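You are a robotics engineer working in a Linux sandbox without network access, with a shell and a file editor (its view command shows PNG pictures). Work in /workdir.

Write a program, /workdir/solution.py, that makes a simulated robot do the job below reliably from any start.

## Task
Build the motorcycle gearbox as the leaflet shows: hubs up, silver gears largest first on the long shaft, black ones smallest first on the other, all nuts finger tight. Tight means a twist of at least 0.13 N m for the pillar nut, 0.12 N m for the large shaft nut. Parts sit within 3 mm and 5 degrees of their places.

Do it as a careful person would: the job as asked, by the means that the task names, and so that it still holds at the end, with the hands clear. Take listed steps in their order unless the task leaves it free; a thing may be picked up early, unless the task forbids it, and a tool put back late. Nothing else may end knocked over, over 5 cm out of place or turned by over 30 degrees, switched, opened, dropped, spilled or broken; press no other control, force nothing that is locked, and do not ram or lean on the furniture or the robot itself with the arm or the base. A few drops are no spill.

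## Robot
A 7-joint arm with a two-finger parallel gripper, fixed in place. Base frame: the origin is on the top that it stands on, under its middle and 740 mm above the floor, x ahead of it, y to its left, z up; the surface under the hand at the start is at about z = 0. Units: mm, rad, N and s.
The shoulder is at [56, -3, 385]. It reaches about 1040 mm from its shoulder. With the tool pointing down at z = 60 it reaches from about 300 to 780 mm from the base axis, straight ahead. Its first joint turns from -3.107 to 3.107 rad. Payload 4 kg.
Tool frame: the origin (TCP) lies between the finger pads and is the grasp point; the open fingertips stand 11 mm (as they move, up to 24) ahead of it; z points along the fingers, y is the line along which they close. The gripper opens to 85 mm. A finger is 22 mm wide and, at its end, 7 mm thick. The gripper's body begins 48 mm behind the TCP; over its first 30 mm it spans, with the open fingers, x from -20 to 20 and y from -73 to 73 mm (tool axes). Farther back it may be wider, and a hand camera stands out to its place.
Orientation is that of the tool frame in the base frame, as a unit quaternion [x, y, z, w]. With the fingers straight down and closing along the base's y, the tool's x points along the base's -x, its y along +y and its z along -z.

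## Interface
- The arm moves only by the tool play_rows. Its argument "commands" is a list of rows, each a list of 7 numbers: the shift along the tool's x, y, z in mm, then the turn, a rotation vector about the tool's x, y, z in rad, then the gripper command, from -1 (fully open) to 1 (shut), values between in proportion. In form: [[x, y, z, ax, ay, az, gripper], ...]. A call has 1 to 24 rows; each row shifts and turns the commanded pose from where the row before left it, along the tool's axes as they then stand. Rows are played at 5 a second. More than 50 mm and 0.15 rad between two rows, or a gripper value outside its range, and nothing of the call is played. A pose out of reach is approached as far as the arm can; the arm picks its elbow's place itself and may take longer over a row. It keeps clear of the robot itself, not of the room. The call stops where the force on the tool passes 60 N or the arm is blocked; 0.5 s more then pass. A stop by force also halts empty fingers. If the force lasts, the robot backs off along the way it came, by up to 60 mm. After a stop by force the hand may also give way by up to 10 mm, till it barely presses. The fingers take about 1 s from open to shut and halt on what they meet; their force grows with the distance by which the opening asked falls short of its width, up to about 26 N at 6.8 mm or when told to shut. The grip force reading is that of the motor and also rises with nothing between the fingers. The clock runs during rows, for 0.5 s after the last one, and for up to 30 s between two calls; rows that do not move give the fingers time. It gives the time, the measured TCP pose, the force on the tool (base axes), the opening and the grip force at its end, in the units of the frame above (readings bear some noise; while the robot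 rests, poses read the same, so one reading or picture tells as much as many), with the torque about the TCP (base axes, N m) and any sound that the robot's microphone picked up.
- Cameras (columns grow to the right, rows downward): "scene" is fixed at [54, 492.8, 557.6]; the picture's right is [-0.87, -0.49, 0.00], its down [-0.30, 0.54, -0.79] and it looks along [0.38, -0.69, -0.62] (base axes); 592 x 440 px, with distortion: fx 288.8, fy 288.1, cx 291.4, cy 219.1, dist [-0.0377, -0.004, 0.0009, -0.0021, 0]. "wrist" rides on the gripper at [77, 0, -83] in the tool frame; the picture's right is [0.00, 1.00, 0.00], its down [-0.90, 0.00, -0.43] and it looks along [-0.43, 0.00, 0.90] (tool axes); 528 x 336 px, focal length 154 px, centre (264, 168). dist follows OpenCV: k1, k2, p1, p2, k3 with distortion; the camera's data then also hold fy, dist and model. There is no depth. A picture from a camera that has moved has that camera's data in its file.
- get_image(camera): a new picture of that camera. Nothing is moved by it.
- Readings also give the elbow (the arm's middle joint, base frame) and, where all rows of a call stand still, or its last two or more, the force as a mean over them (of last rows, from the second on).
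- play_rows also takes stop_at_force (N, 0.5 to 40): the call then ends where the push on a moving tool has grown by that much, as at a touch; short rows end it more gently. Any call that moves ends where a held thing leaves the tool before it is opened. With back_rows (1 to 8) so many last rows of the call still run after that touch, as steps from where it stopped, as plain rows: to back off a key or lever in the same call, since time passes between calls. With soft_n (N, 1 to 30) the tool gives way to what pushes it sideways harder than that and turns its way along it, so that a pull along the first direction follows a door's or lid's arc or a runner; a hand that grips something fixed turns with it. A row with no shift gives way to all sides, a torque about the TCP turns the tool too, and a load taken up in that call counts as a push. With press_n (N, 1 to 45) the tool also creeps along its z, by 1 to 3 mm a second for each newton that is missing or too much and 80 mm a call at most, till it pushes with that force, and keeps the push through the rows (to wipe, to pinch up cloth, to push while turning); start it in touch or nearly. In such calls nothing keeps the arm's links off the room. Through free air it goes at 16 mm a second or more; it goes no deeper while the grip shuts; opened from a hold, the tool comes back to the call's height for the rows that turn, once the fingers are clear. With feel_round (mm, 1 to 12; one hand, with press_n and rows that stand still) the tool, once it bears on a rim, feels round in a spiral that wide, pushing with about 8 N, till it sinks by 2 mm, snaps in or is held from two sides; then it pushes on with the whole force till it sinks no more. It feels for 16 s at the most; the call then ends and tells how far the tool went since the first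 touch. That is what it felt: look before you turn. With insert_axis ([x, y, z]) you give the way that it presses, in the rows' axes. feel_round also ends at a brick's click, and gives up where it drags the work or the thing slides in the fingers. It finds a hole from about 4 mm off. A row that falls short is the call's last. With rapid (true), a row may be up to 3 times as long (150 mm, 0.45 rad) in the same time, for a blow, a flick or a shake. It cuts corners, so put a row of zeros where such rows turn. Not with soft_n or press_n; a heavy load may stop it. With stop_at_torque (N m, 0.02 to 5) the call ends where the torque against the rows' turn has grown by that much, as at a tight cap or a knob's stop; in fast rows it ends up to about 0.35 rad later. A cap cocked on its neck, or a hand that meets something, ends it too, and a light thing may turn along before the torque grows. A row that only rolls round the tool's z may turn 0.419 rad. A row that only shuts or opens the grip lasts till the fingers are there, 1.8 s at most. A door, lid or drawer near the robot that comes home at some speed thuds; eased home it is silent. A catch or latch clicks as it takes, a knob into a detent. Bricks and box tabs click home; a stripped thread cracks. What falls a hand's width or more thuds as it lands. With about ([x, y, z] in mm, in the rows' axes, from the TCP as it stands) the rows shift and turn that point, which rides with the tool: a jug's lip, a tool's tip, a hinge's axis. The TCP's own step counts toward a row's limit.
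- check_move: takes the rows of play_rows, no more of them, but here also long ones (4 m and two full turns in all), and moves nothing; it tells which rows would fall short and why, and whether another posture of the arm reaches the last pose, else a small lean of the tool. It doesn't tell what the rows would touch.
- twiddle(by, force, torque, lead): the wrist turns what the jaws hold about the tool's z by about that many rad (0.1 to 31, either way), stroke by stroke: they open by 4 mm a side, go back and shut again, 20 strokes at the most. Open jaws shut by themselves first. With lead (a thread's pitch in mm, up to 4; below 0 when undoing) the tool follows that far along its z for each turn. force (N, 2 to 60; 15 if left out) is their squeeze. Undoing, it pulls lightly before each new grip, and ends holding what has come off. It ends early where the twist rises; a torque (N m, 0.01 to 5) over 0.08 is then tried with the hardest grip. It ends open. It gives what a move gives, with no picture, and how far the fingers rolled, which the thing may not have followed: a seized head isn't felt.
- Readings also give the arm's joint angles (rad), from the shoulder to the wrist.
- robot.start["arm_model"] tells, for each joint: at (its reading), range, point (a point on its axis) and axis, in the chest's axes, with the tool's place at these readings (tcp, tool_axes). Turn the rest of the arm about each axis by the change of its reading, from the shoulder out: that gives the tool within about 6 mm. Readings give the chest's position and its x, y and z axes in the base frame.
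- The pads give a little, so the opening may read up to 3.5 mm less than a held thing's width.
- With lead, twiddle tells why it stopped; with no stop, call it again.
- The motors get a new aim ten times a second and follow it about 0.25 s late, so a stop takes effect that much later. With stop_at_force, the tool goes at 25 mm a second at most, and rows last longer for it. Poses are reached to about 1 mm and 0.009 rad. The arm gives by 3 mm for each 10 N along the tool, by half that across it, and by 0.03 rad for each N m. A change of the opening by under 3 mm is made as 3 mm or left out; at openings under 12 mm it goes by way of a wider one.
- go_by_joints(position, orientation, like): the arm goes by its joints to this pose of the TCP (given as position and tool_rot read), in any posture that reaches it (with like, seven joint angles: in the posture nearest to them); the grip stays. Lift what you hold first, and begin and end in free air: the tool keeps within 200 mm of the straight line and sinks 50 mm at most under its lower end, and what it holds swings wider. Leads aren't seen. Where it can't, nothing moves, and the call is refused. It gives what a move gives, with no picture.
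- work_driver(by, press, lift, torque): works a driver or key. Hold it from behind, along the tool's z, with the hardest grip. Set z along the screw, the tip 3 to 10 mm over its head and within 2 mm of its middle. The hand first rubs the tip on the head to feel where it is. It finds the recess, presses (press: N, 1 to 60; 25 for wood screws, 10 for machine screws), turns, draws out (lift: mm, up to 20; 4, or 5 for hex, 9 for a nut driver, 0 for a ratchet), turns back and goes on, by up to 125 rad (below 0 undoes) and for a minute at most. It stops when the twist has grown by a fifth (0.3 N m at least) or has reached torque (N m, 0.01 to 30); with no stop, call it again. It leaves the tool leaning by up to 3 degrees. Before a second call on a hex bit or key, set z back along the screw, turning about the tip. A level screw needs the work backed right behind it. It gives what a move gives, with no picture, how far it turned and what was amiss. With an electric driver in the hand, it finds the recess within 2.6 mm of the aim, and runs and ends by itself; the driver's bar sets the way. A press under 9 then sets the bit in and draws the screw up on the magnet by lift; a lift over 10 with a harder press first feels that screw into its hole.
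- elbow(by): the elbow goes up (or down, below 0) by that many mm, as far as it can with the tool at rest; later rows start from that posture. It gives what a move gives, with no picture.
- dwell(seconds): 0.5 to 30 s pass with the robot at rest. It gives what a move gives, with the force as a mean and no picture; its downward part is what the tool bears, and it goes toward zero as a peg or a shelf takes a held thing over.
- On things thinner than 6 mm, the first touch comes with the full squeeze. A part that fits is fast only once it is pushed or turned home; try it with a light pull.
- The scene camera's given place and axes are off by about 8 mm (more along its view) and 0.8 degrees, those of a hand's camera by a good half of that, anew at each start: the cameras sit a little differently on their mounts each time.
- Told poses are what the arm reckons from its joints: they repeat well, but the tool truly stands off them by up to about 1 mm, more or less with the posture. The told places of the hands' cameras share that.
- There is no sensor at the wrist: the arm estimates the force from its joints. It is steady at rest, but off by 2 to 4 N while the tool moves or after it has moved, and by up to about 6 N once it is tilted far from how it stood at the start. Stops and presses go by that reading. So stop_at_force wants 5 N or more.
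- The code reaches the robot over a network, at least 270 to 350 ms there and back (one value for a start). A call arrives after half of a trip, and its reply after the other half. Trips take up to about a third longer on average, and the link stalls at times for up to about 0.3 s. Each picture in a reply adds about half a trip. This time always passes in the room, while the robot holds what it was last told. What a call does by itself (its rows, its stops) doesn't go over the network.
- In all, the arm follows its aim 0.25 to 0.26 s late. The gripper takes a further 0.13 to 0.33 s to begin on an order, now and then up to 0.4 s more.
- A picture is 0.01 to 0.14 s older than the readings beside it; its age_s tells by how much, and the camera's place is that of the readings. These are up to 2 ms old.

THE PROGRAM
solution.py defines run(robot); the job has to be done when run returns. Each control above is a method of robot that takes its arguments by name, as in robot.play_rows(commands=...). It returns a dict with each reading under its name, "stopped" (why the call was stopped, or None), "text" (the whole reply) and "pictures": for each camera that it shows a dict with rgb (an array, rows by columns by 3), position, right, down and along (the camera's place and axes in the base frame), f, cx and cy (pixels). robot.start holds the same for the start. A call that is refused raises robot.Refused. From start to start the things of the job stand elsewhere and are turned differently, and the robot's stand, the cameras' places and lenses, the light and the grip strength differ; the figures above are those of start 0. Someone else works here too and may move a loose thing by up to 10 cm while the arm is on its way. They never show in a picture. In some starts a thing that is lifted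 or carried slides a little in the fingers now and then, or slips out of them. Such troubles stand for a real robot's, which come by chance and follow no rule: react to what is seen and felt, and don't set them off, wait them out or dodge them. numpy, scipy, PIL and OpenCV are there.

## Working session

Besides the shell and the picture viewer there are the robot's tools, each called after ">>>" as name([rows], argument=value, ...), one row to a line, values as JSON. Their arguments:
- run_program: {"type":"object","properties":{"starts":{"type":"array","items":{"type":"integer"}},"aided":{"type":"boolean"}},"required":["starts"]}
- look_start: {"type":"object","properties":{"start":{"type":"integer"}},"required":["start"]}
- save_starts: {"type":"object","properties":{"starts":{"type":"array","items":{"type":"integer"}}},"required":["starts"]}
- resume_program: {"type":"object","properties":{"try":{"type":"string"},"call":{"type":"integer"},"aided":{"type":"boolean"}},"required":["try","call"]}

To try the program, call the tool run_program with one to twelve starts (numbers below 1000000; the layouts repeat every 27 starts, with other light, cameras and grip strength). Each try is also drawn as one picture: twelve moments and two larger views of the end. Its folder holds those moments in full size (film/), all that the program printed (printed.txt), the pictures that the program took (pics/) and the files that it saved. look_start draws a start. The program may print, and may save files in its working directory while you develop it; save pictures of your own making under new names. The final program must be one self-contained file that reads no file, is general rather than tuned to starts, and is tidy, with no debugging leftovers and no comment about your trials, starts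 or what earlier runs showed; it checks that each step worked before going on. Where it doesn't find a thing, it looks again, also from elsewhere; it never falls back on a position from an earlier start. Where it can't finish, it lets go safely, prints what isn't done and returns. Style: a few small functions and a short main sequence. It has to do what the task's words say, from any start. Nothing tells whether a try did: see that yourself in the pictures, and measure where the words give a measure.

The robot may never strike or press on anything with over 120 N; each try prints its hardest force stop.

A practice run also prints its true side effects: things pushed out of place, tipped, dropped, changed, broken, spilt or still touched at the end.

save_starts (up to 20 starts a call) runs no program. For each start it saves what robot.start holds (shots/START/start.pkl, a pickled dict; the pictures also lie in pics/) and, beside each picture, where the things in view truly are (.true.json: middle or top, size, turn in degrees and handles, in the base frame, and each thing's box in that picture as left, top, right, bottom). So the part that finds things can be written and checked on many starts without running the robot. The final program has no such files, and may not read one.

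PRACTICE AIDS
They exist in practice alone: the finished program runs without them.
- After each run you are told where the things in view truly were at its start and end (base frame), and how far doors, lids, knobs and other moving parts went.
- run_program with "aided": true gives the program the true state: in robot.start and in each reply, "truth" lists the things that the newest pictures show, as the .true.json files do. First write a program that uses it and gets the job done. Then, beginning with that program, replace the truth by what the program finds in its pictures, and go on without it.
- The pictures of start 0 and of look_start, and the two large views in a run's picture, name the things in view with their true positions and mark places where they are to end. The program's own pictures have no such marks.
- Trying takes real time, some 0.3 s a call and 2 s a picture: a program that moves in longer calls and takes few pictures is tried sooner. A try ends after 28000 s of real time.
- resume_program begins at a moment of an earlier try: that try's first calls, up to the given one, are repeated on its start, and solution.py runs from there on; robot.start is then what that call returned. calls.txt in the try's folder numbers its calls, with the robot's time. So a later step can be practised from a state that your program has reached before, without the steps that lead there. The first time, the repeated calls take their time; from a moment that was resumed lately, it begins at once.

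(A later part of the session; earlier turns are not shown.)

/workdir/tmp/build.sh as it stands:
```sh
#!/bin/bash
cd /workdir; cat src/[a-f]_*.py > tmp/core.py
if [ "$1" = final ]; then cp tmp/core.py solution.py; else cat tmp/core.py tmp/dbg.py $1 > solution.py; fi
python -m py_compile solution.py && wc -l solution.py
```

>>> run_program(starts=[408,409,410,411,412,413,414,415,416,417,418,419])

```text
start 408: the program ran to its end; ended at 1495 s after 622 calls; force stops 0; side effects: none; picture: runs/041_start408/film.png
truly, at the start (base frame, mm): largest silver gear middle [612.0, 255.0, 9.0], turned -120.0 degrees; smallest black gear middle [176.0, 360.0, 9.0], turned -140.0 degrees; large silver gear middle [411.0, 85.0, 9.0], turned -164.0 degrees; small black gear middle [314.0, 377.0, 9.0], turned 4.0 degrees; small silver gear middle [492.0, 295.0, 9.0], turned 124.0 degrees; large black gear middle [-11.0, 441.0, 9.0], turned 3.0 degrees; smallest silver gear middle [708.0, 290.0, 9.0], turned 8.0 degrees; largest black gear middle [229.0, 86.0, 9.0], turned 97.0 degrees; pillar sleeve middle [244.0, 301.0, 44.0], turned 23.0 degrees; red shaft bearing middle [687.0, 487.0, 5.0], turned -93.0 degrees; pillar sleeve middle [-166.0, 330.0, 38.0], turned -82.0 degrees; red shaft bearing middle [650.0, 334.0, 5.0], turned 20.0 degrees; bearing bridge middle [28.0, 286.0, 6.0], turned 91.0 degrees; front sprocket middle [574.0, 519.0, 8.0], turned -23.0 degrees; pillar nut middle [111.0, 287.0, 6.0], turned -20.0 degrees; pillar nut middle [551.0, 403.0, 6.0], turned 68.0 degrees
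truly, at the end (base frame, mm): largest silver gear middle [321.0, 250.0, 32.0], turned -90.0 degrees; large silver gear middle [321.0, 250.0, 50.0], turned -122.0 degrees; small silver gear middle [321.0, 250.0, 68.0], turned 131.0 degrees; pillar sleeve middle [370.0, 250.0, 58.0], turned -52.0 degrees; red shaft bearing middle [279.0, 250.0, 104.0], turned 67.0 degrees; pillar sleeve middle [230.0, 250.0, 58.0], turned -128.0 degrees; bearing bridge middle [300.0, 250.0, 102.0], turned 0.0 degrees; front sprocket middle [321.0, 250.0, 117.0], turned 35.0 degrees; pillar nut middle [370.0, 250.0, 113.0], turned -29.0 degrees; pillar nut middle [230.0, 250.0, 113.0], turned 62.0 degrees; large shaft nut middle [321.0, 250.0, 131.0], turned 44.0 degrees; leaflet middle [273.0, 572.0, 133.0], turned 7.0 degrees
The gearbox is built.

start 409: the program ran to its end; ended at 2157 s after 958 calls; force stops 0; side effects: none; picture: runs/041_start409/film.png
truly, at the start (base frame, mm): largest silver gear middle [298.0, -302.0, 9.0], turned -55.0 degrees; smallest black gear middle [171.0, 13.0, 9.0], turned 88.0 degrees; large silver gear middle [162.0, -216.0, 9.0], turned 42.0 degrees; small black gear middle [790.0, 210.0, 9.0], turned 123.0 degrees; small silver gear middle [306.0, -466.0, 9.0], turned -30.0 degrees; large black gear middle [452.0, -84.0, 9.0], turned 42.0 degrees; smallest silver gear middle [333.0, -201.0, 9.0], turned -160.0 degrees; largest black gear middle [445.0, 150.0, 9.0], turned 5.0 degrees; pillar sleeve middle [513.0, 188.0, 38.0], turned -169.0 degrees; red shaft bearing middle [152.0, -401.0, 5.0], turned -76.0 degrees; pillar sleeve middle [576.0, 198.0, 38.0], turned -36.0 degrees; red shaft bearing middle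 [148.0, -478.0, 5.0], turned 111.0 degrees; bearing bridge middle [269.0, 156.0, 6.0], turned 134.0 degrees; front sprocket middle [-2.0, -360.0, 8.0], turned -61.0 degrees; pillar nut middle [682.0, 60.0, 6.0], turned 126.0 degrees; pillar nut middle [279.0, -227.0, 6.0], turned -109.0 degrees
truly, at the end (base frame, mm): largest silver gear middle [268.0, -85.0, 32.0], turned 126.0 degrees; large silver gear middle [268.0, -86.0, 50.0], turned 125.0 degrees; small silver gear middle [268.0, -86.0, 68.0], turned 178.0 degrees; pillar sleeve middle [233.0, -120.0, 58.0], turned 176.0 degrees; red shaft bearing middle [268.0, -86.0, 104.0], turned -137.0 degrees; pillar sleeve middle [333.0, -21.0, 58.0], turned -34.0 degrees; red shaft bearing middle [298.0, -56.0, 104.0], turned -117.0 degrees; bearing bridge middle [283.0, -71.0, 102.0], turned -135.0 degrees; front sprocket middle [-2.0, -360.0, 8.0], turned -61.0 degrees; pillar nut middle [233.0, -120.0, 113.0], turned -124.0 degrees; pillar nut middle [332.0, -21.0, 113.0], turned 113.0 degrees; large shaft nut middle [51.0, -172.0, 6.0], turned 113.0 degrees; leaflet middle [532.0, -296.0, 133.0], turned -137.0 degrees; peg block middle [640.0, 117.0, 16.0], turned -135.0 degrees
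Stopped: the pillar nut does not get tight. Not done: pillar nut, front sprocket, large shaft nut

start 410: the program ran to its end; ended at 1540 s after 680 calls; force stops 0; side effects: none; picture: runs/041_start410/film.png
truly, at the start (base frame, mm): largest silver gear middle [298.0, 78.0, 9.0], turned -155.0 degrees; smallest black gear middle [272.0, 820.0, 9.0], turned 139.0 degrees; large silver gear middle [391.0, 430.0, 9.0], turned -6.0 degrees; small black gear middle [63.0, 462.0, 9.0], turned -145.0 degrees; small silver gear middle [399.0, 313.0, 9.0], turned -90.0 degrees; large black gear middle [179.0, 740.0, 9.0], turned -23.0 degrees; smallest silver gear middle [281.0, 193.0, 9.0], turned -31.0 degrees; largest black gear middle [272.0, 656.0, 9.0], turned 125.0 degrees; pillar sleeve middle [208.0, 582.0, 38.0], turned -30.0 degrees; red shaft bearing middle [359.0, -40.0, 5.0], turned -137.0 degrees; pillar sleeve middle [395.0, 669.0, 38.0], turned -25.0 degrees; red shaft bearing middle [410.0, 131.0, 5.0], turned -99.0 degrees; bearing bridge middle [475.0, 667.0, 6.0], turned 81.0 degrees; front sprocket middle [398.0, 41.0, 8.0], turned -5.0 degrees; pillar nut middle [272.0, 556.0, 6.0], turned -175.0 degrees; pillar nut middle [366.0, 223.0, 6.0], turned 88.0 degrees
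truly, at the end (base frame, mm): largest silver gear middle [250.0, 379.0, 32.0], turned -111.0 degrees; large silver gear middle [250.0, 379.0, 50.0], turned -6.0 degrees; small silver gear middle [250.0, 379.0, 68.0], turned -96.0 degrees; largest black gear middle [250.0, 421.0, 86.0], turned 107.0 degrees; pillar sleeve middle [250.0, 470.0, 58.0], turned -31.0 degrees; red shaft bearing middle [250.0, 421.0, 104.0], turned -64.0 degrees; pillar sleeve middle [250.0, 330.0, 58.0], turned -25.0 degrees; bearing bridge middle [250.0, 400.0, 102.0], turned -90.0 degrees; front sprocket middle [250.0, 379.0, 117.0], turned 54.0 degrees; pillar nut middle [250.0, 330.0, 113.0], turned 156.0 degrees; pillar nut middle [250.0, 470.0, 113.0], turned 100.0 degrees; large shaft nut middle [250.0, 379.0, 131.0], turned 91.0 degrees; leaflet middle [591.0, 331.0, 133.0], turned -93.0 degrees
The gearbox is built.

start 411: the program ran to its end; ended at 1722 s after 748 calls; force stops 0; side effects: none; picture: runs/041_start411/film.png
truly, at the start (base frame, mm): largest silver gear middle [373.0, -263.0, 9.0], turned 0.0 degrees; smallest black gear middle [441.0, 305.0, 9.0], turned 159.0 degrees; large silver gear middle [352.0, 29.0, 9.0], turned 165.0 degrees; small black gear middle [246.0, 444.0, 9.0], turned -86.0 degrees; small silver gear middle [243.0, -97.0, 9.0], turned -174.0 degrees; large black gear middle [443.0, 518.0, 9.0], turned 150.0 degrees; smallest silver gear middle [201.0, -311.0, 9.0], turned -157.0 degrees; largest black gear middle [204.0, 304.0, 9.0], turned -123.0 degrees; pillar sleeve middle [139.0, 415.0, 38.0], turned 144.0 degrees; red shaft bearing middle [357.0, 123.0, 5.0], turned -118.0 degrees; pillar sleeve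 middle [376.0, 583.0, 38.0], turned -17.0 degrees; red shaft bearing middle [332.0, -360.0, 5.0], turned 101.0 degrees; bearing bridge middle [317.0, 319.0, 6.0], turned -75.0 degrees; front sprocket middle [486.0, -180.0, 8.0], turned -5.0 degrees; pillar nut middle [95.0, 375.0, 6.0], turned 97.0 degrees; pillar nut middle [419.0, -57.0, 6.0], turned 65.0 degrees
truly, at the end (base frame, mm): largest silver gear middle [250.0, 79.0, 32.0], turned 112.0 degrees; large silver gear middle [250.0, 79.0, 50.0], turned -140.0 degrees; pillar sleeve middle [250.0, 30.0, 58.0], turned -92.0 degrees; red shaft bearing middle [250.0, 121.0, 104.0], turned 69.0 degrees; bearing bridge middle [250.0, 100.0, 102.0], turned -90.0 degrees; front sprocket middle [250.0, 79.0, 117.0], turned 174.0 degrees; pillar nut middle [250.0, 170.0, 113.0], turned 34.0 degrees; pillar nut middle [250.0, 30.0, 113.0], turned -166.0 degrees; large shaft nut middle [250.0, 79.0, 131.0], turned 89.0 degrees; leaflet middle [583.0, 110.0, 133.0], turned -92.0 degrees
The gearbox is built.

start 412: the program ran to its end; ended at 1694 s after 733 calls; force stops 0; side effects: none; picture: runs/041_start412/film.png
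truly, at the start (base frame, mm): largest silver gear middle [307.0, -245.0, 9.0], turned -16.0 degrees; smallest black gear middle [284.0, 82.0, 9.0], turned 152.0 degrees; large silver gear middle [149.0, -154.0, 9.0], turned 48.0 degrees; small black gear middle [386.0, -87.0, 9.0], turned 65.0 degrees; small silver gear middle [352.0, -165.0, 9.0], turned -124.0 degrees; large black gear middle [335.0, 173.0, 9.0], turned 131.0 degrees; smallest silver gear middle [179.0, -299.0, 9.0], turned -84.0 degrees; largest black gear middle [554.0, 122.0, 9.0], turned 55.0 degrees; pillar sleeve middle [682.0, 29.0, 9.0], turned 73.0 degrees; red shaft bearing middle [456.0, -118.0, 5.0], turned -108.0 degrees; pillar sleeve middle [357.0, 115.0, 38.0], turned 49.0 degrees; red shaft bearing middle [59.0, -251.0, 5.0], turned -9.0 degrees; bearing bridge middle [579.0, 2.0, 6.0], turned -131.0 degrees; front sprocket middle [228.0, -392.0, 8.0], turned -44.0 degrees; pillar nut middle [433.0, 79.0, 6.0], turned 50.0 degrees; pillar nut middle [102.0, -446.0, 6.0], turned 79.0 degrees
truly, at the end (base frame, mm): largest silver gear middle [303.0, -50.0, 32.0], turned 108.0 degrees; large silver gear middle [303.0, -50.0, 50.0], turned 113.0 degrees; small silver gear middle [303.0, -50.0, 68.0], turned -77.0 degrees; large black gear middle [333.0, -20.0, 68.0], turned 81.0 degrees; largest black gear middle [333.0, -20.0, 86.0], turned 52.0 degrees; pillar sleeve middle [268.0, -84.0, 58.0], turned 49.0 degrees; red shaft bearing middle [333.0, -20.0, 104.0], turned 78.0 degrees; bearing bridge middle [318.0, -35.0, 102.0], turned -135.0 degrees; front sprocket middle [304.0, -50.0, 117.0], turned 0.0 degrees; pillar nut middle [269.0, -85.0, 113.0], turned 103.0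 degrees; pillar nut middle [368.0, 14.0, 113.0], turned 101.0 degrees; large shaft nut middle [303.0, -50.0, 131.0], turned -165.0 degrees; leaflet middle [553.0, -275.0, 133.0], turned -133.0 degrees
The gearbox is built.

start 413: the program ran to its end; ended at 1364 s after 589 calls; force stops 0; side effects: none; picture: runs/041_start413/film.png
truly, at the start (base frame, mm): largest silver gear middle [41.0, -250.0, 9.0], turned -113.0 degrees; smallest black gear middle [506.0, 311.0, 9.0], turned 144.0 degrees; large silver gear middle [450.0, 85.0, 9.0], turned -127.0 degrees; small black gear middle [365.0, 305.0, 9.0], turned -163.0 degrees; small silver gear middle [413.0, -103.0, 9.0], turned -104.0 degrees; large black gear middle [762.0, 262.0, 9.0], turned -106.0 degrees; smallest silver gear middle [171.0, -319.0, 9.0], turned 85.0 degrees; largest black gear middle [274.0, 198.0, 9.0], turned -43.0 degrees; pillar sleeve middle [598.0, 14.0, 38.0], turned 25.0 degrees; red shaft bearing middle [493.0, -122.0, 5.0], turned -165.0 degrees; pillar sleeve middle [349.0, 122.0, 38.0], turned -162.0 degrees; red shaft bearing middle [340.0, -403.0, 5.0], turned 54.0 degrees; bearing bridge middle [784.0, 109.0, 6.0], turned 33.0 degrees; front sprocket middle [147.0, -182.0, 8.0], turned 175.0 degrees; pillar nut middle [535.0, 82.0, 6.0], turned 28.0 degrees; pillar nut middle [386.0, -170.0, 6.0], turned 134.0 degrees
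truly, at the end (base frame, mm): largest silver gear middle [303.0, -50.0, 32.0], turned -18.0 degrees; smallest black gear middle [333.0, -21.0, 32.0], turned 94.0 degrees; large silver gear middle [303.0, -50.0, 50.0], turned -137.0 degrees; small black gear middle [333.0, -21.0, 50.0], turned -164.0 degrees; small silver gear middle [303.0, -50.0, 68.0], turned -86.0 degrees; large black gear middle [333.0, -21.0, 68.0], turned -73.0 degrees; largest black gear middle [333.0, -20.0, 86.0], turned -65.0 degrees; pillar sleeve middle [368.0, 14.0, 58.0], turned 39.0 degrees; pillar sleeve middle [268.0, -85.0, 58.0], turned -178.0 degrees; red shaft bearing middle [333.0, -21.0, 104.0], turned -115.0 degrees; bearing bridge middle [318.0, -36.0, 102.0], turned -135.0 degrees; front sprocket middle [303.0, -50.0, 117.0], turned -138.0 degrees; pillar nut middle [368.0, 14.0, 113.0], turned 4.0 degrees; pillar nut middle [269.0, -85.0, 113.0], turned -145.0 degrees; large shaft nut middle [303.0, -50.0, 131.0], turned -104.0 degrees; leaflet middle [575.0, -242.0, 133.0], turned -133.0 degrees
The gearbox is built.

start 414: the program ran to its end; ended at 1703 s after 712 calls; force stops 0; side effects: none; picture: runs/041_start414/film.png
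truly, at the start (base frame, mm): largest silver gear middle [739.0, 40.0, 9.0], turned 21.0 degrees; smallest black gear middle [154.0, 143.0, 9.0], turned -43.0 degrees; large silver gear middle [375.0, 195.0, 9.0], turned 111.0 degrees; small black gear middle [248.0, 231.0, 9.0], turned 44.0 degrees; small silver gear middle [493.0, -23.0, 9.0], turned -131.0 degrees; large black gear middle [139.0, 227.0, 9.0], turned -140.0 degrees; smallest silver gear middle [496.0, -150.0, 9.0], turned 141.0 degrees; largest black gear middle [-5.0, 422.0, 9.0], turned 136.0 degrees; pillar sleeve middle [42.0, 276.0, 38.0], turned 59.0 degrees; red shaft bearing middle [505.0, 87.0, 5.0], turned 176.0 degrees; pillar sleeve middle [211.0, 342.0, 38.0], turned 65.0 degrees; red shaft bearing middle [541.0, -108.0, 5.0], turned 130.0 degrees; bearing bridge middle [235.0, 380.0, 6.0], turned 134.0 degrees; front sprocket middle [711.0, -94.0, 8.0], turned 13.0 degrees; pillar nut middle [359.0, 273.0, 6.0], turned -53.0 degrees; pillar nut middle [556.0, -242.0, 6.0], turned 91.0 degrees
truly, at the end (base frame, mm): largest silver gear middle [333.0, 20.0, 32.0], turned 153.0 degrees; large silver gear middle [333.0, 20.0, 50.0], turned 142.0 degrees; pillar sleeve middle [268.0, 85.0, 58.0], turned -48.0 degrees; red shaft bearing middle [303.0, 50.0, 104.0], turned 152.0 degrees; bearing bridge middle [318.0, 36.0, 102.0], turned -45.0 degrees; front sprocket middle [333.0, 21.0, 117.0], turned 17.0 degrees; pillar nut middle [368.0, -14.0, 113.0], turned 26.0 degrees; pillar nut middle [269.0, 85.0, 113.0], turned 3.0 degrees; large shaft nut middle [333.0, 21.0, 131.0], turned 89.0 degrees; leaflet middle [515.0, 297.0, 133.0], turned -44.0 degrees
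The gearbox is built.

start 415: the program ran to its end; ended at 1895 s after 802 calls; force stops 0; side effects: none; picture: runs/041_start415/film.png
truly, at the start (base frame, mm): largest silver gear middle [180.0, -224.0, 9.0], turned -133.0 degrees; smallest black gear middle [348.0, 139.0, 9.0], turned 65.0 degrees; large silver gear middle [308.0, -32.0, 9.0], turned 102.0 degrees; small black gear middle [534.0, 461.0, 9.0], turned 88.0 degrees; small silver gear middle [433.0, 144.0, 9.0], turned -108.0 degrees; large black gear middle [84.0, 482.0, 9.0], turned -90.0 degrees; smallest silver gear middle [403.0, -314.0, 9.0], turned 22.0 degrees; largest black gear middle [230.0, 524.0, 9.0], turned -132.0 degrees; pillar sleeve middle [421.0, 421.0, 50.0], turned 98.0 degrees; red shaft bearing middle [436.0, 2.0, 5.0], turned -124.0 degrees; pillar sleeve middle [485.0, 417.0, 10.0], turned 77.0 degrees; red shaft bearing middle [410.0, -113.0, 5.0], turned -79.0 degrees; bearing bridge middle [377.0, 369.0, 6.0], turned -137.0 degrees; front sprocket middle [316.0, -161.0, 8.0], turned -55.0 degrees; pillar nut middle [392.0, 222.0, 6.0], turned 172.0 degrees; pillar nut middle [208.0, -316.0, 6.0], turned -53.0 degrees
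truly, at the end (base frame, mm): largest silver gear middle [250.0, 129.0, 32.0], turned -22.0 degrees; large silver gear middle [250.0, 129.0, 50.0], turned 166.0 degrees; small silver gear middle [250.0, 129.0, 68.0], turned -162.0 degrees; pillar sleeve middle [250.0, 80.0, 58.0], turned 117.0 degrees; red shaft bearing middle [250.0, 171.0, 104.0], turned 55.0 degrees; bearing bridge middle [250.0, 150.0, 102.0], turned 90.0 degrees; front sprocket middle [250.0, 129.0, 117.0], turned -62.0 degrees; pillar nut middle [250.0, 80.0, 113.0], turned 0.0 degrees; pillar nut middle [250.0, 220.0, 113.0], turned 26.0 degrees; large shaft nut middle [250.0, 129.0, 131.0], turned -55.0 degrees; leaflet middle [590.0, 42.0, 133.0], turned -90.0 degrees
The gearbox is built.

start 416: the program ran to its end; ended at 1638 s after 689 calls; force stops 0; side effects: none; picture: runs/041_start416/film.png
truly, at the start (base frame, mm): largest silver gear middle [761.0, -182.0, 9.0], turned -31.0 degrees; smallest black gear middle [584.0, 37.0, 9.0], turned -48.0 degrees; large silver gear middle [588.0, -512.0, 9.0], turned -121.0 degrees; small black gear middle [642.0, -15.0, 9.0], turned 40.0 degrees; small silver gear middle [895.0, -247.0, 9.0], turned -137.0 degrees; large black gear middle [293.0, 107.0, 9.0], turned 120.0 degrees; smallest silver gear middle [723.0, -302.0, 9.0], turned -8.0 degrees; largest black gear middle [409.0, 51.0, 9.0], turned -129.0 degrees; pillar sleeve middle [216.0, 231.0, 38.0], turned -153.0 degrees; red shaft bearing middle [577.0, -53.0, 5.0], turned -127.0 degrees; pillar sleeve middle [231.0, -62.0, 38.0], turned 74.0 degrees; red shaft bearing middle [553.0, -422.0, 5.0], turned 162.0 degrees; bearing bridge middle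 [351.0, 378.0, 6.0], turned -41.0 degrees; front sprocket middle [565.0, -261.0, 8.0], turned 163.0 degrees; pillar nut middle [405.0, -229.0, 6.0], turned 84.0 degrees; large shaft nut middle [812.0, -243.0, 6.0], turned 105.0 degrees
truly, at the end (base frame, mm): largest silver gear middle [475.0, -121.0, 32.0], turned -24.0 degrees; large silver gear middle [475.0, -121.0, 50.0], turned -91.0 degrees; pillar sleeve middle [410.0, -56.0, 58.0], turned 74.0 degrees; red shaft bearing middle [445.0, -91.0, 104.0], turned -179.0 degrees; bearing bridge middle [460.0, -106.0, 102.0], turned 135.0 degrees; front sprocket middle [474.0, -121.0, 117.0], turned 179.0 degrees; pillar nut middle [509.0, -156.0, 113.0], turned 83.0 degrees; pillar nut middle [410.0, -57.0, 113.0], turned 158.0 degrees; large shaft nut middle [474.0, -121.0, 131.0], turned 103.0 degrees; leaflet middle [690.0, 192.0, 133.0], turned -40.0 degrees
The gearbox is built.

start 417: the program ran to its end; ended at 1407 s after 548 calls; force stops 0; side effects: none; picture: runs/041_start417/film.png
truly, at the start (base frame, mm): largest silver gear middle [389.0, 410.0, 9.0], turned 31.0 degrees; smallest black gear middle [-75.0, 341.0, 9.0], turned -164.0 degrees; large silver gear middle [776.0, 203.0, 9.0], turned -72.0 degrees; small black gear middle [57.0, 434.0, 9.0], turned -177.0 degrees; small silver gear middle [378.0, 104.0, 9.0], turned -110.0 degrees; large black gear middle [221.0, 232.0, 9.0], turned 163.0 degrees; smallest silver gear middle [851.0, 227.0, 9.0], turned 69.0 degrees; largest black gear middle [182.0, 93.0, 9.0], turned -78.0 degrees; pillar sleeve middle [292.0, 365.0, 38.0], turned 29.0 degrees; red shaft bearing middle [567.0, 321.0, 5.0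], turned -26.0 degrees; pillar sleeve middle [134.0, 247.0, 9.0], turned -6.0 degrees; red shaft bearing middle [651.0, 395.0, 5.0], turned -76.0 degrees; bearing bridge middle [179.0, 314.0, 6.0], turned 2.0 degrees; front sprocket middle [686.0, 473.0, 8.0], turned -86.0 degrees; pillar nut middle [266.0, 411.0, 6.0], turned 24.0 degrees; pillar nut middle [740.0, 268.0, 6.0], turned 141.0 degrees
truly, at the end (base frame, mm): largest silver gear middle [421.0, 250.0, 32.0], turned 43.0 degrees; large silver gear middle [421.0, 250.0, 50.0], turned -43.0 degrees; small silver gear middle [421.0, 250.0, 68.0], turned -100.0 degrees; pillar sleeve middle [470.0, 251.0, 58.0], turned -10.0 degrees; red shaft bearing middle [379.0, 250.0, 104.0], turned -12.0 degrees; pillar sleeve middle [330.0, 251.0, 58.0], turned -45.0 degrees; bearing bridge middle [400.0, 251.0, 102.0], turned 0.0 degrees; front sprocket middle [421.0, 250.0, 117.0], turned -118.0 degrees; pillar nut middle [470.0, 250.0, 113.0], turned 10.0 degrees; pillar nut middle [330.0, 250.0, 113.0], turned 133.0 degrees; large shaft nut middle [421.0, 250.0, 131.0], turned 0.0 degrees; leaflet middle [392.0, 581.0, 133.0], turned -4.0 degrees
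The gearbox is built.

start 418: the program ran to its end; ended at 1481 s after 565 calls; force stops 0; side effects: none; picture: runs/041_start418/film.png
truly, at the start (base frame, mm): largest silver gear middle [519.0, 8.0, 9.0], turned -163.0 degrees; smallest black gear middle [436.0, 72.0, 9.0], turned -43.0 degrees; large silver gear middle [407.0, -217.0, 9.0], turned 116.0 degrees; small black gear middle [374.0, 157.0, 9.0], turned -81.0 degrees; small silver gear middle [830.0, -156.0, 9.0], turned 11.0 degrees; large black gear middle [151.0, -88.0, 9.0], turned 21.0 degrees; smallest silver gear middle [537.0, -145.0, 9.0], turned -78.0 degrees; largest black gear middle [137.0, 267.0, 9.0], turned -98.0 degrees; pillar sleeve middle [159.0, 112.0, 38.0], turned -58.0 degrees; red shaft bearing middle [787.0, -284.0, 5.0], turned 1.0 degrees; pillar sleeve middle [301.0, 349.0, 38.0], turned 30.0 degrees; red shaft bearing middle [604.0, -300.0, 5.0], turned -159.0 degrees; bearing bridge middle [253.0, 234.0, 6.0], turned 42.0 degrees; front sprocket middle [718.0, -120.0, 8.0], turned -79.0 degrees; pillar nut middle [401.0, 320.0, 6.0], turned -84.0 degrees; pillar nut middle [604.0, -201.0, 6.0], turned 71.0 degrees
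truly, at the end (base frame, mm): largest silver gear middle [404.0, -50.0, 32.0], turned 95.0 degrees; large silver gear middle [404.0, -50.0, 50.0], turned 140.0 degrees; small black gear middle [374.0, -21.0, 50.0], turned -153.0 degrees; small silver gear middle [404.0, -50.0, 68.0], turned 162.0 degrees; large black gear middle [374.0, -20.0, 68.0], turned -13.0 degrees; largest black gear middle [374.0, -20.0, 86.0], turned -140.0 degrees; pillar sleeve middle [439.0, -85.0, 58.0], turned -89.0 degrees; pillar sleeve middle [340.0, 14.0, 58.0], turned -135.0 degrees; red shaft bearing middle [374.0, -20.0, 104.0], turned -131.0 degrees; bearing bridge middle [389.0, -35.0, 102.0], turned -45.0 degrees; front sprocket middle [404.0, -50.0, 117.0], turned -81.0 degrees; pillar nut middle [339.0, 14.0, 113.0], turned 6.0 degrees; pillar nut middle [438.0, -85.0, 113.0], turned 50.0 degrees; large shaft nut middle [404.0, -50.0, 131.0], turned -144.0 degrees; leaflet middle [651.0, 171.0, 133.0], turned -45.0 degrees
The gearbox is built.

start 419: the program ran to its end; ended at 1696 s after 778 calls; force stops 0; side effects: none; picture: runs/041_start419/film.png
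truly, at the start (base frame, mm): largest silver gear middle [321.0, 402.0, 9.0], turned 100.0 degrees; smallest black gear middle [31.0, 537.0, 9.0], turned -20.0 degrees; large silver gear middle [652.0, 476.0, 9.0], turned 153.0 degrees; small black gear middle [65.0, 477.0, 9.0], turned 38.0 degrees; small silver gear middle [458.0, 349.0, 9.0], turned -15.0 degrees; large black gear middle [-107.0, 442.0, 9.0], turned 160.0 degrees; smallest silver gear middle [706.0, 320.0, 9.0], turned -44.0 degrees; largest black gear middle [259.0, 126.0, 9.0], turned 60.0 degrees; pillar sleeve middle [123.0, 273.0, 50.0], turned -68.0 degrees; red shaft bearing middle [470.0, 421.0, 5.0], turned 34.0 degrees; pillar sleeve middle [-21.0, 249.0, 38.0], turned -102.0 degrees; red shaft bearing middle [714.0, 118.0, 5.0], turned 0.0 degrees; bearing bridge middle [173.0, 260.0, 6.0], turned 145.0 degrees; front sprocket middle [806.0, 452.0, 8.0], turned 35.0 degrees; pillar nut middle [119.0, 433.0, 6.0], turned 4.0 degrees; pillar nut middle [792.0, 173.0, 6.0], turned 89.0 degrees
truly, at the end (base frame, mm): largest silver gear middle [421.0, 250.0, 32.0], turned 176.0 degrees; large silver gear middle [421.0, 250.0, 50.0], turned -79.0 degrees; small silver gear middle [421.0, 250.0, 68.0], turned -26.0 degrees; pillar sleeve middle [330.0, 251.0, 58.0], turned -111.0 degrees; pillar sleeve middle [470.0, 250.0, 58.0], turned -165.0 degrees; red shaft bearing middle [379.0, 250.0, 104.0], turned 28.0 degrees; bearing bridge middle [399.0, 250.0, 102.0], turned 180.0 degrees; front sprocket middle [421.0, 250.0, 117.0], turned 40.0 degrees; pillar nut middle [470.0, 250.0, 113.0], turned -84.0 degrees; pillar nut middle [330.0, 250.0, 113.0], turned 109.0 degrees;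 large shaft nut middle [421.0, 250.0, 131.0], turned 180.0 degrees; leaflet middle [364.0, 562.0, 133.0], turned -1.0 degrees
The gearbox is built.
```

```bash
cd /workdir; ls runs/041_start409; tail -n 130 runs/041_start409/calls.txt | cut -c1-220
```

```text
calls.txt
film
film.png
pics
printed.txt
solution.py
828 1807.6 s play_rows
829 1813.2 s play_rows
830 1814.6 s play_rows
831 1816.3 s play_rows
832 1821.7 s play_rows
833 1823.3 s play_rows
834 1828.9 s play_rows
835 1830.0 s play_rows
836 1831.4 s play_rows
837 1833.0 s play_rows
838 1834.1 s play_rows
839 1835.5 s play_rows
840 1837.1 s play_rows
841 1838.5 s play_rows
842 1844.3 s play_rows
843 1845.8 s play_rows
844 1851.4 s play_rows
845 1852.4 s play_rows
846 1853.8 s play_rows
847 1860.5 s play_rows
848 1861.7 s play_rows
849 1867.3 s play_rows
850 1868.3 s play_rows
851 1869.7 s play_rows
852 1877.2 s play_rows
853 1878.6 s play_rows
854 1884.2 s play_rows
855 1885.2 s play_rows
856 1886.7 s play_rows
857 1892.1 s play_rows
858 1894.0 s play_rows
859 1899.6 s play_rows
860 1900.7 s play_rows
861 1902.1 s play_rows
862 1907.5 s play_rows
863 1908.9 s play_rows
864 1914.5 s play_rows
865 1915.6 s play_rows
866 1917.2 s play_rows
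867 1923.0 s play_rows
868 1924.5 s play_rows
869 1930.1 s play_rows
870 1931.1 s play_rows
871 1932.7 s play_rows
872 1938.9 s play_rows
873 1940.4 s play_rows
874 1946.0 s play_rows
875 1947.0 s play_rows
876 1948.4 s play_rows
877 1955.4 s play_rows
878 1956.8 s play_rows
879 1962.5 s play_rows
880 1963.5 s play_rows
881 1965.1 s play_rows
882 1970.9 s play_rows
883 1972.9 s play_rows
884 1978.5 s play_rows
885 1979.5 s play_rows
886 1980.9 s play_rows
887 1986.4 s play_rows
888 1987.8 s play_rows
889 1993.4 s play_rows
890 1994.4 s play_rows
891 1996.0 s play_rows
892 2000.4 s play_rows
893 2001.4 s play_rows
894 2002.5 s play_rows
895 2003.5 s play_rows
896 2004.5 s play_rows
897 2005.5 s play_rows
898 2006.5 s play_rows
899 2007.5 s play_rows
900 2008.6 s play_rows
901 2009.6 s play_rows
902 2010.6 s play_rows
903 2011.6 s play_rows
904 2012.7 s play_rows
905 2013.7 s play_rows
906 2014.7 s play_rows
907 2015.7 s play_rows
908 2017.1 s play_rows
909 2021.3 s play_rows
910 2023.0 s play_rows
911 2029.2 s play_rows
912 2030.6 s play_rows
913 2036.2 s play_rows
914 2037.2 s play_rows
915 2038.9 s play_rows
916 2045.5 s play_rows
917 2047.3 s play_rows
918 2052.9 s play_rows
919 2054.0 s play_rows
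920 2055.4 s play_rows
921 2056.7 s play_rows
922 2057.8 s play_rows
923 2058.8 s play_rows
924 2060.2 s play_rows
925 2061.4 s play_rows
926 2062.9 s play_rows
927 2068.3 s play_rows
928 2069.7 s play_rows
929 2075.3 s play_rows
930 2076.4 s play_rows
931 2077.8 s play_rows
932 2083.6 s play_rows
933 2085.0 s play_rows
934 2090.6 s play_rows
935 2091.7 s play_rows
936 2093.1 s play_rows
937 2098.9 s play_rows
938 2100.3 s play_rows
939 2106.0 s play_rows
940 2107.0 s play_rows
941 2108.4 s play_rows
942 2113.8 s play_rows
943 2115.3 s play_rows
944 2120.9 s play_rows
945 2121.9 s play_rows
946 2123.3 s play_rows
947 2128.7 s play_rows
948 2130.2 s play_rows
949 2135.8 s play_rows
950 2136.8 s play_rows
951 2138.2 s play_rows
952 2146.4 s play_rows
953 2147.8 s play_rows
954 2153.5 s play_rows
955 2154.5 s play_rows
956 2155.7 s play_rows
957 2156.9 s play_rows
```

View /workdir/runs/041_start409/film.png

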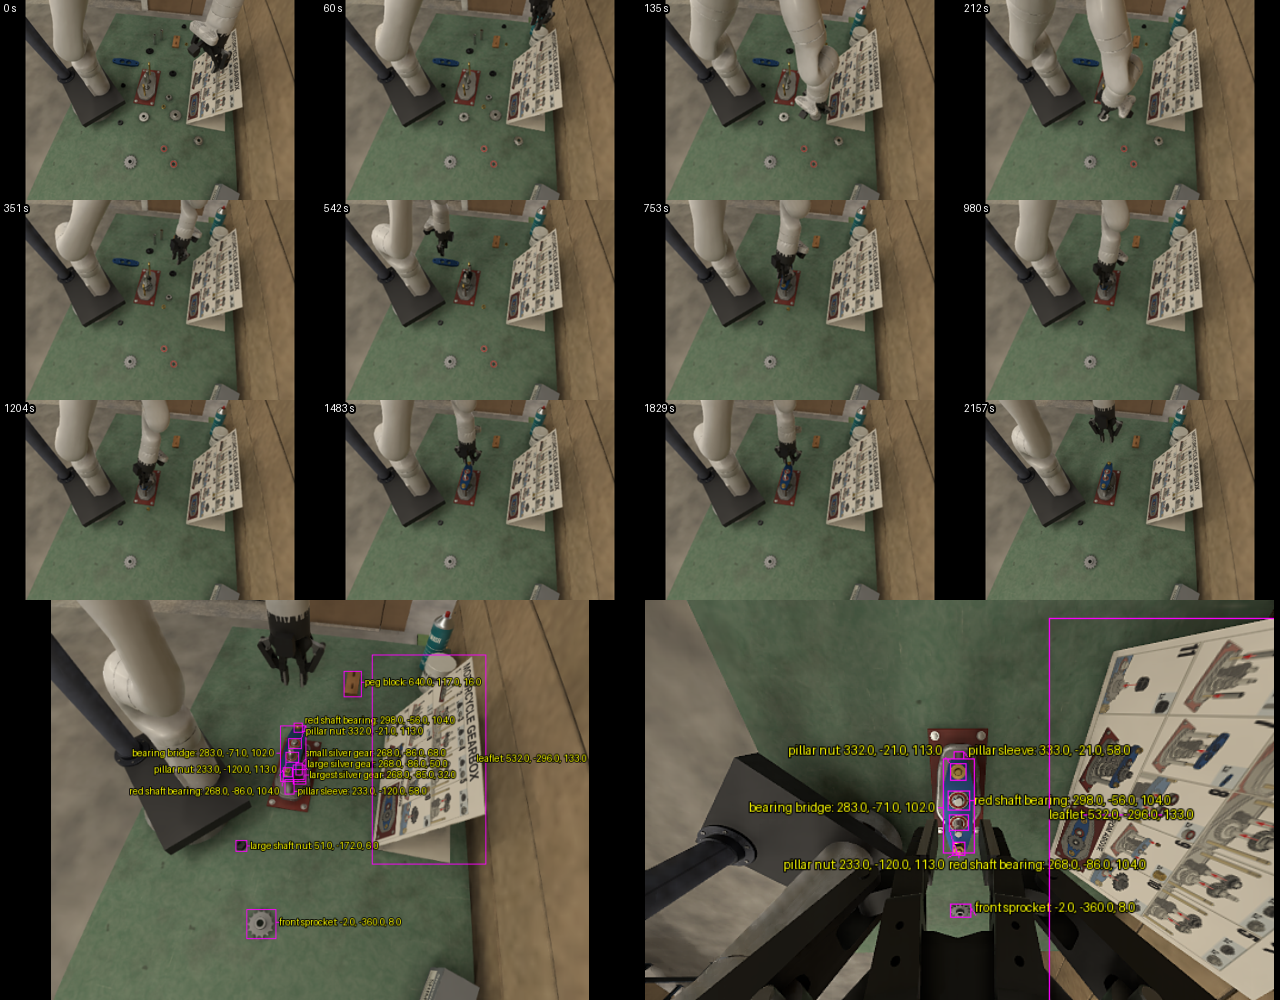

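```bash
cd /workdir; tmp/build.sh
```

```text
1337 solution.py
```

>>> run_program(starts=[409])

```text
start 409: the program ran to its end; ended at 2184 s after 1109 calls; force stops 0; side effects: none; picture: runs/042_start409/film.png
truly, at the start (base frame, mm): largest silver gear middle [298.0, -302.0, 9.0], turned -55.0 degrees; smallest black gear middle [171.0, 13.0, 9.0], turned 88.0 degrees; large silver gear middle [162.0, -216.0, 9.0], turned 42.0 degrees; small black gear middle [790.0, 210.0, 9.0], turned 123.0 degrees; small silver gear middle [306.0, -466.0, 9.0], turned -30.0 degrees; large black gear middle [452.0, -84.0, 9.0], turned 42.0 degrees; smallest silver gear middle [333.0, -201.0, 9.0], turned -160.0 degrees; largest black gear middle [445.0, 150.0, 9.0], turned 5.0 degrees; pillar sleeve middle [513.0, 188.0, 38.0], turned -169.0 degrees; red shaft bearing middle [152.0, -401.0, 5.0], turned -76.0 degrees; pillar sleeve middle [576.0, 198.0, 38.0], turned -36.0 degrees; red shaft bearing middle [148.0, -478.0, 5.0], turned 111.0 degrees; bearing bridge middle [269.0, 156.0, 6.0], turned 134.0 degrees; front sprocket middle [-2.0, -360.0, 8.0], turned -61.0 degrees; pillar nut middle [682.0, 60.0, 6.0], turned 126.0 degrees; pillar nut middle [279.0, -227.0, 6.0], turned -109.0 degrees
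truly, at the end (base frame, mm): largest silver gear middle [268.0, -85.0, 32.0], turned 135.0 degrees; large silver gear middle [268.0, -85.0, 50.0], turned 127.0 degrees; small silver gear middle [268.0, -85.0, 68.0], turned -177.0 degrees; pillar sleeve middle [233.0, -120.0, 58.0], turned 176.0 degrees; red shaft bearing middle [298.0, -56.0, 104.0], turned 137.0 degrees; bearing bridge middle [283.0, -71.0, 102.0], turned -135.0 degrees; front sprocket middle [268.0, -86.0, 117.0], turned 127.0 degrees; pillar nut middle [332.0, -21.0, 113.0], turned 66.0 degrees; pillar nut middle [233.0, -120.0, 113.0], turned 15.0 degrees; large shaft nut middle [268.0, -85.0, 131.0], turned -166.0 degrees; leaflet middle [532.0, -296.0, 133.0], turned -137.0 degrees
The gearbox is built.
```

```bash
cd /workdir; tmp/build.sh final; f=runs/042_start409/log.txt; grep -n -E "way_to_screw|stroke|DONE pillar nut|TROUBLE" $f | cut -c1-120 | awk '/stroke/{printf "(%s %s) ", $(NF-1), $NF; next} {print ""; print}'
```

```text
1268 solution.py

131:   TROUBLE the fingers missed the small black gear

191:   TROUBLE the large black gear did not come up

393:   way_to_screw -> (gap 2.5 h0 l-15 z1.0)
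(1.05 0.02) (1.05 -0.02) (1.05 0.01) (1.05 0.02) (1.05 0.03) (1.05 0.01) (1.05 -0.06) (1.05 0.03) (1.05 0.04) (1.05 0.06) (0.86 -0.04) (1.05 0.03) (1.05 0.01) (1.05 0.02) (1.05 0.01) (1.05 -0.01) (1.05 0.07) (1.05 0.02) (1.05 0.04) (1.05 0.01) (1.05 0.02) (1.05 0.02) (1.05 0.04) (1.05 0.05) (1.05 0.05) (1.05 0.06) (1.05 0.04) (0.80 0.04) (1.05 -0.03) (1.05 -0.01) (1.05 0.02) (1.05 0.12) (0.47 0.04) (1.55 -0.01) (1.05 -0.01) (1.05 -0.00) (1.05 0.09) (0.32 0.22) (1.05 -0.05) (0.85 -0.00) (0.58 0.22) (1.05 -0.07) (0.86 0.06) (0.55 0.38) 
710: DONE pillar nut@70 []

733:   way_to_screw -> (gap 2.5 h45 l0 z3.1)
(0.69 -0.00) (3.14 0.12) (3.74 0.03) (2.85 0.02) (3.14 0.02) (2.48 0.01) (1.10 0.01) (3.14 0.03) (3.14 -0.02) (3.14 -0.02) (3.14 0.04) (3.14 0.10) (3.14 0.06) (2.92 -0.00) (3.14 -0.19) (0.52 0.17) (3.14 -0.11) (0.89 -0.03) (0.75 0.03) (0.79 0.02) (0.36 0.19) (0.80 -0.06) (0.45 0.20) (3.14 -0.12) (0.84 0.02) (1.13 -0.18) (0.38 0.18) 
1066: DONE pillar nut@-70 []

1106:     TROUBLE a move was cut short

1132:   way_to_screw -> (gap 2.8 h45 l-8 z2.1)
(2.09 -0.00) (2.09 -0.08) (2.09 0.04) (1.55 0.03) (1.54 -0.01) (2.09 0.02) (2.12 0.01) (2.09 0.02) (1.63 0.04) (0.62 -0.01) (2.09 0.01) (2.09 0.03) (2.13 0.00) (2.09 -0.06) (2.09 0.01) (1.24 0.02) (2.09 -0.02) (2.09 -0.22) (1.02 0.03) (2.09 -0.03) (2.09 -0.01) (0.08 0.33) (0.12 0.32) (0.07 0.37) 
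```

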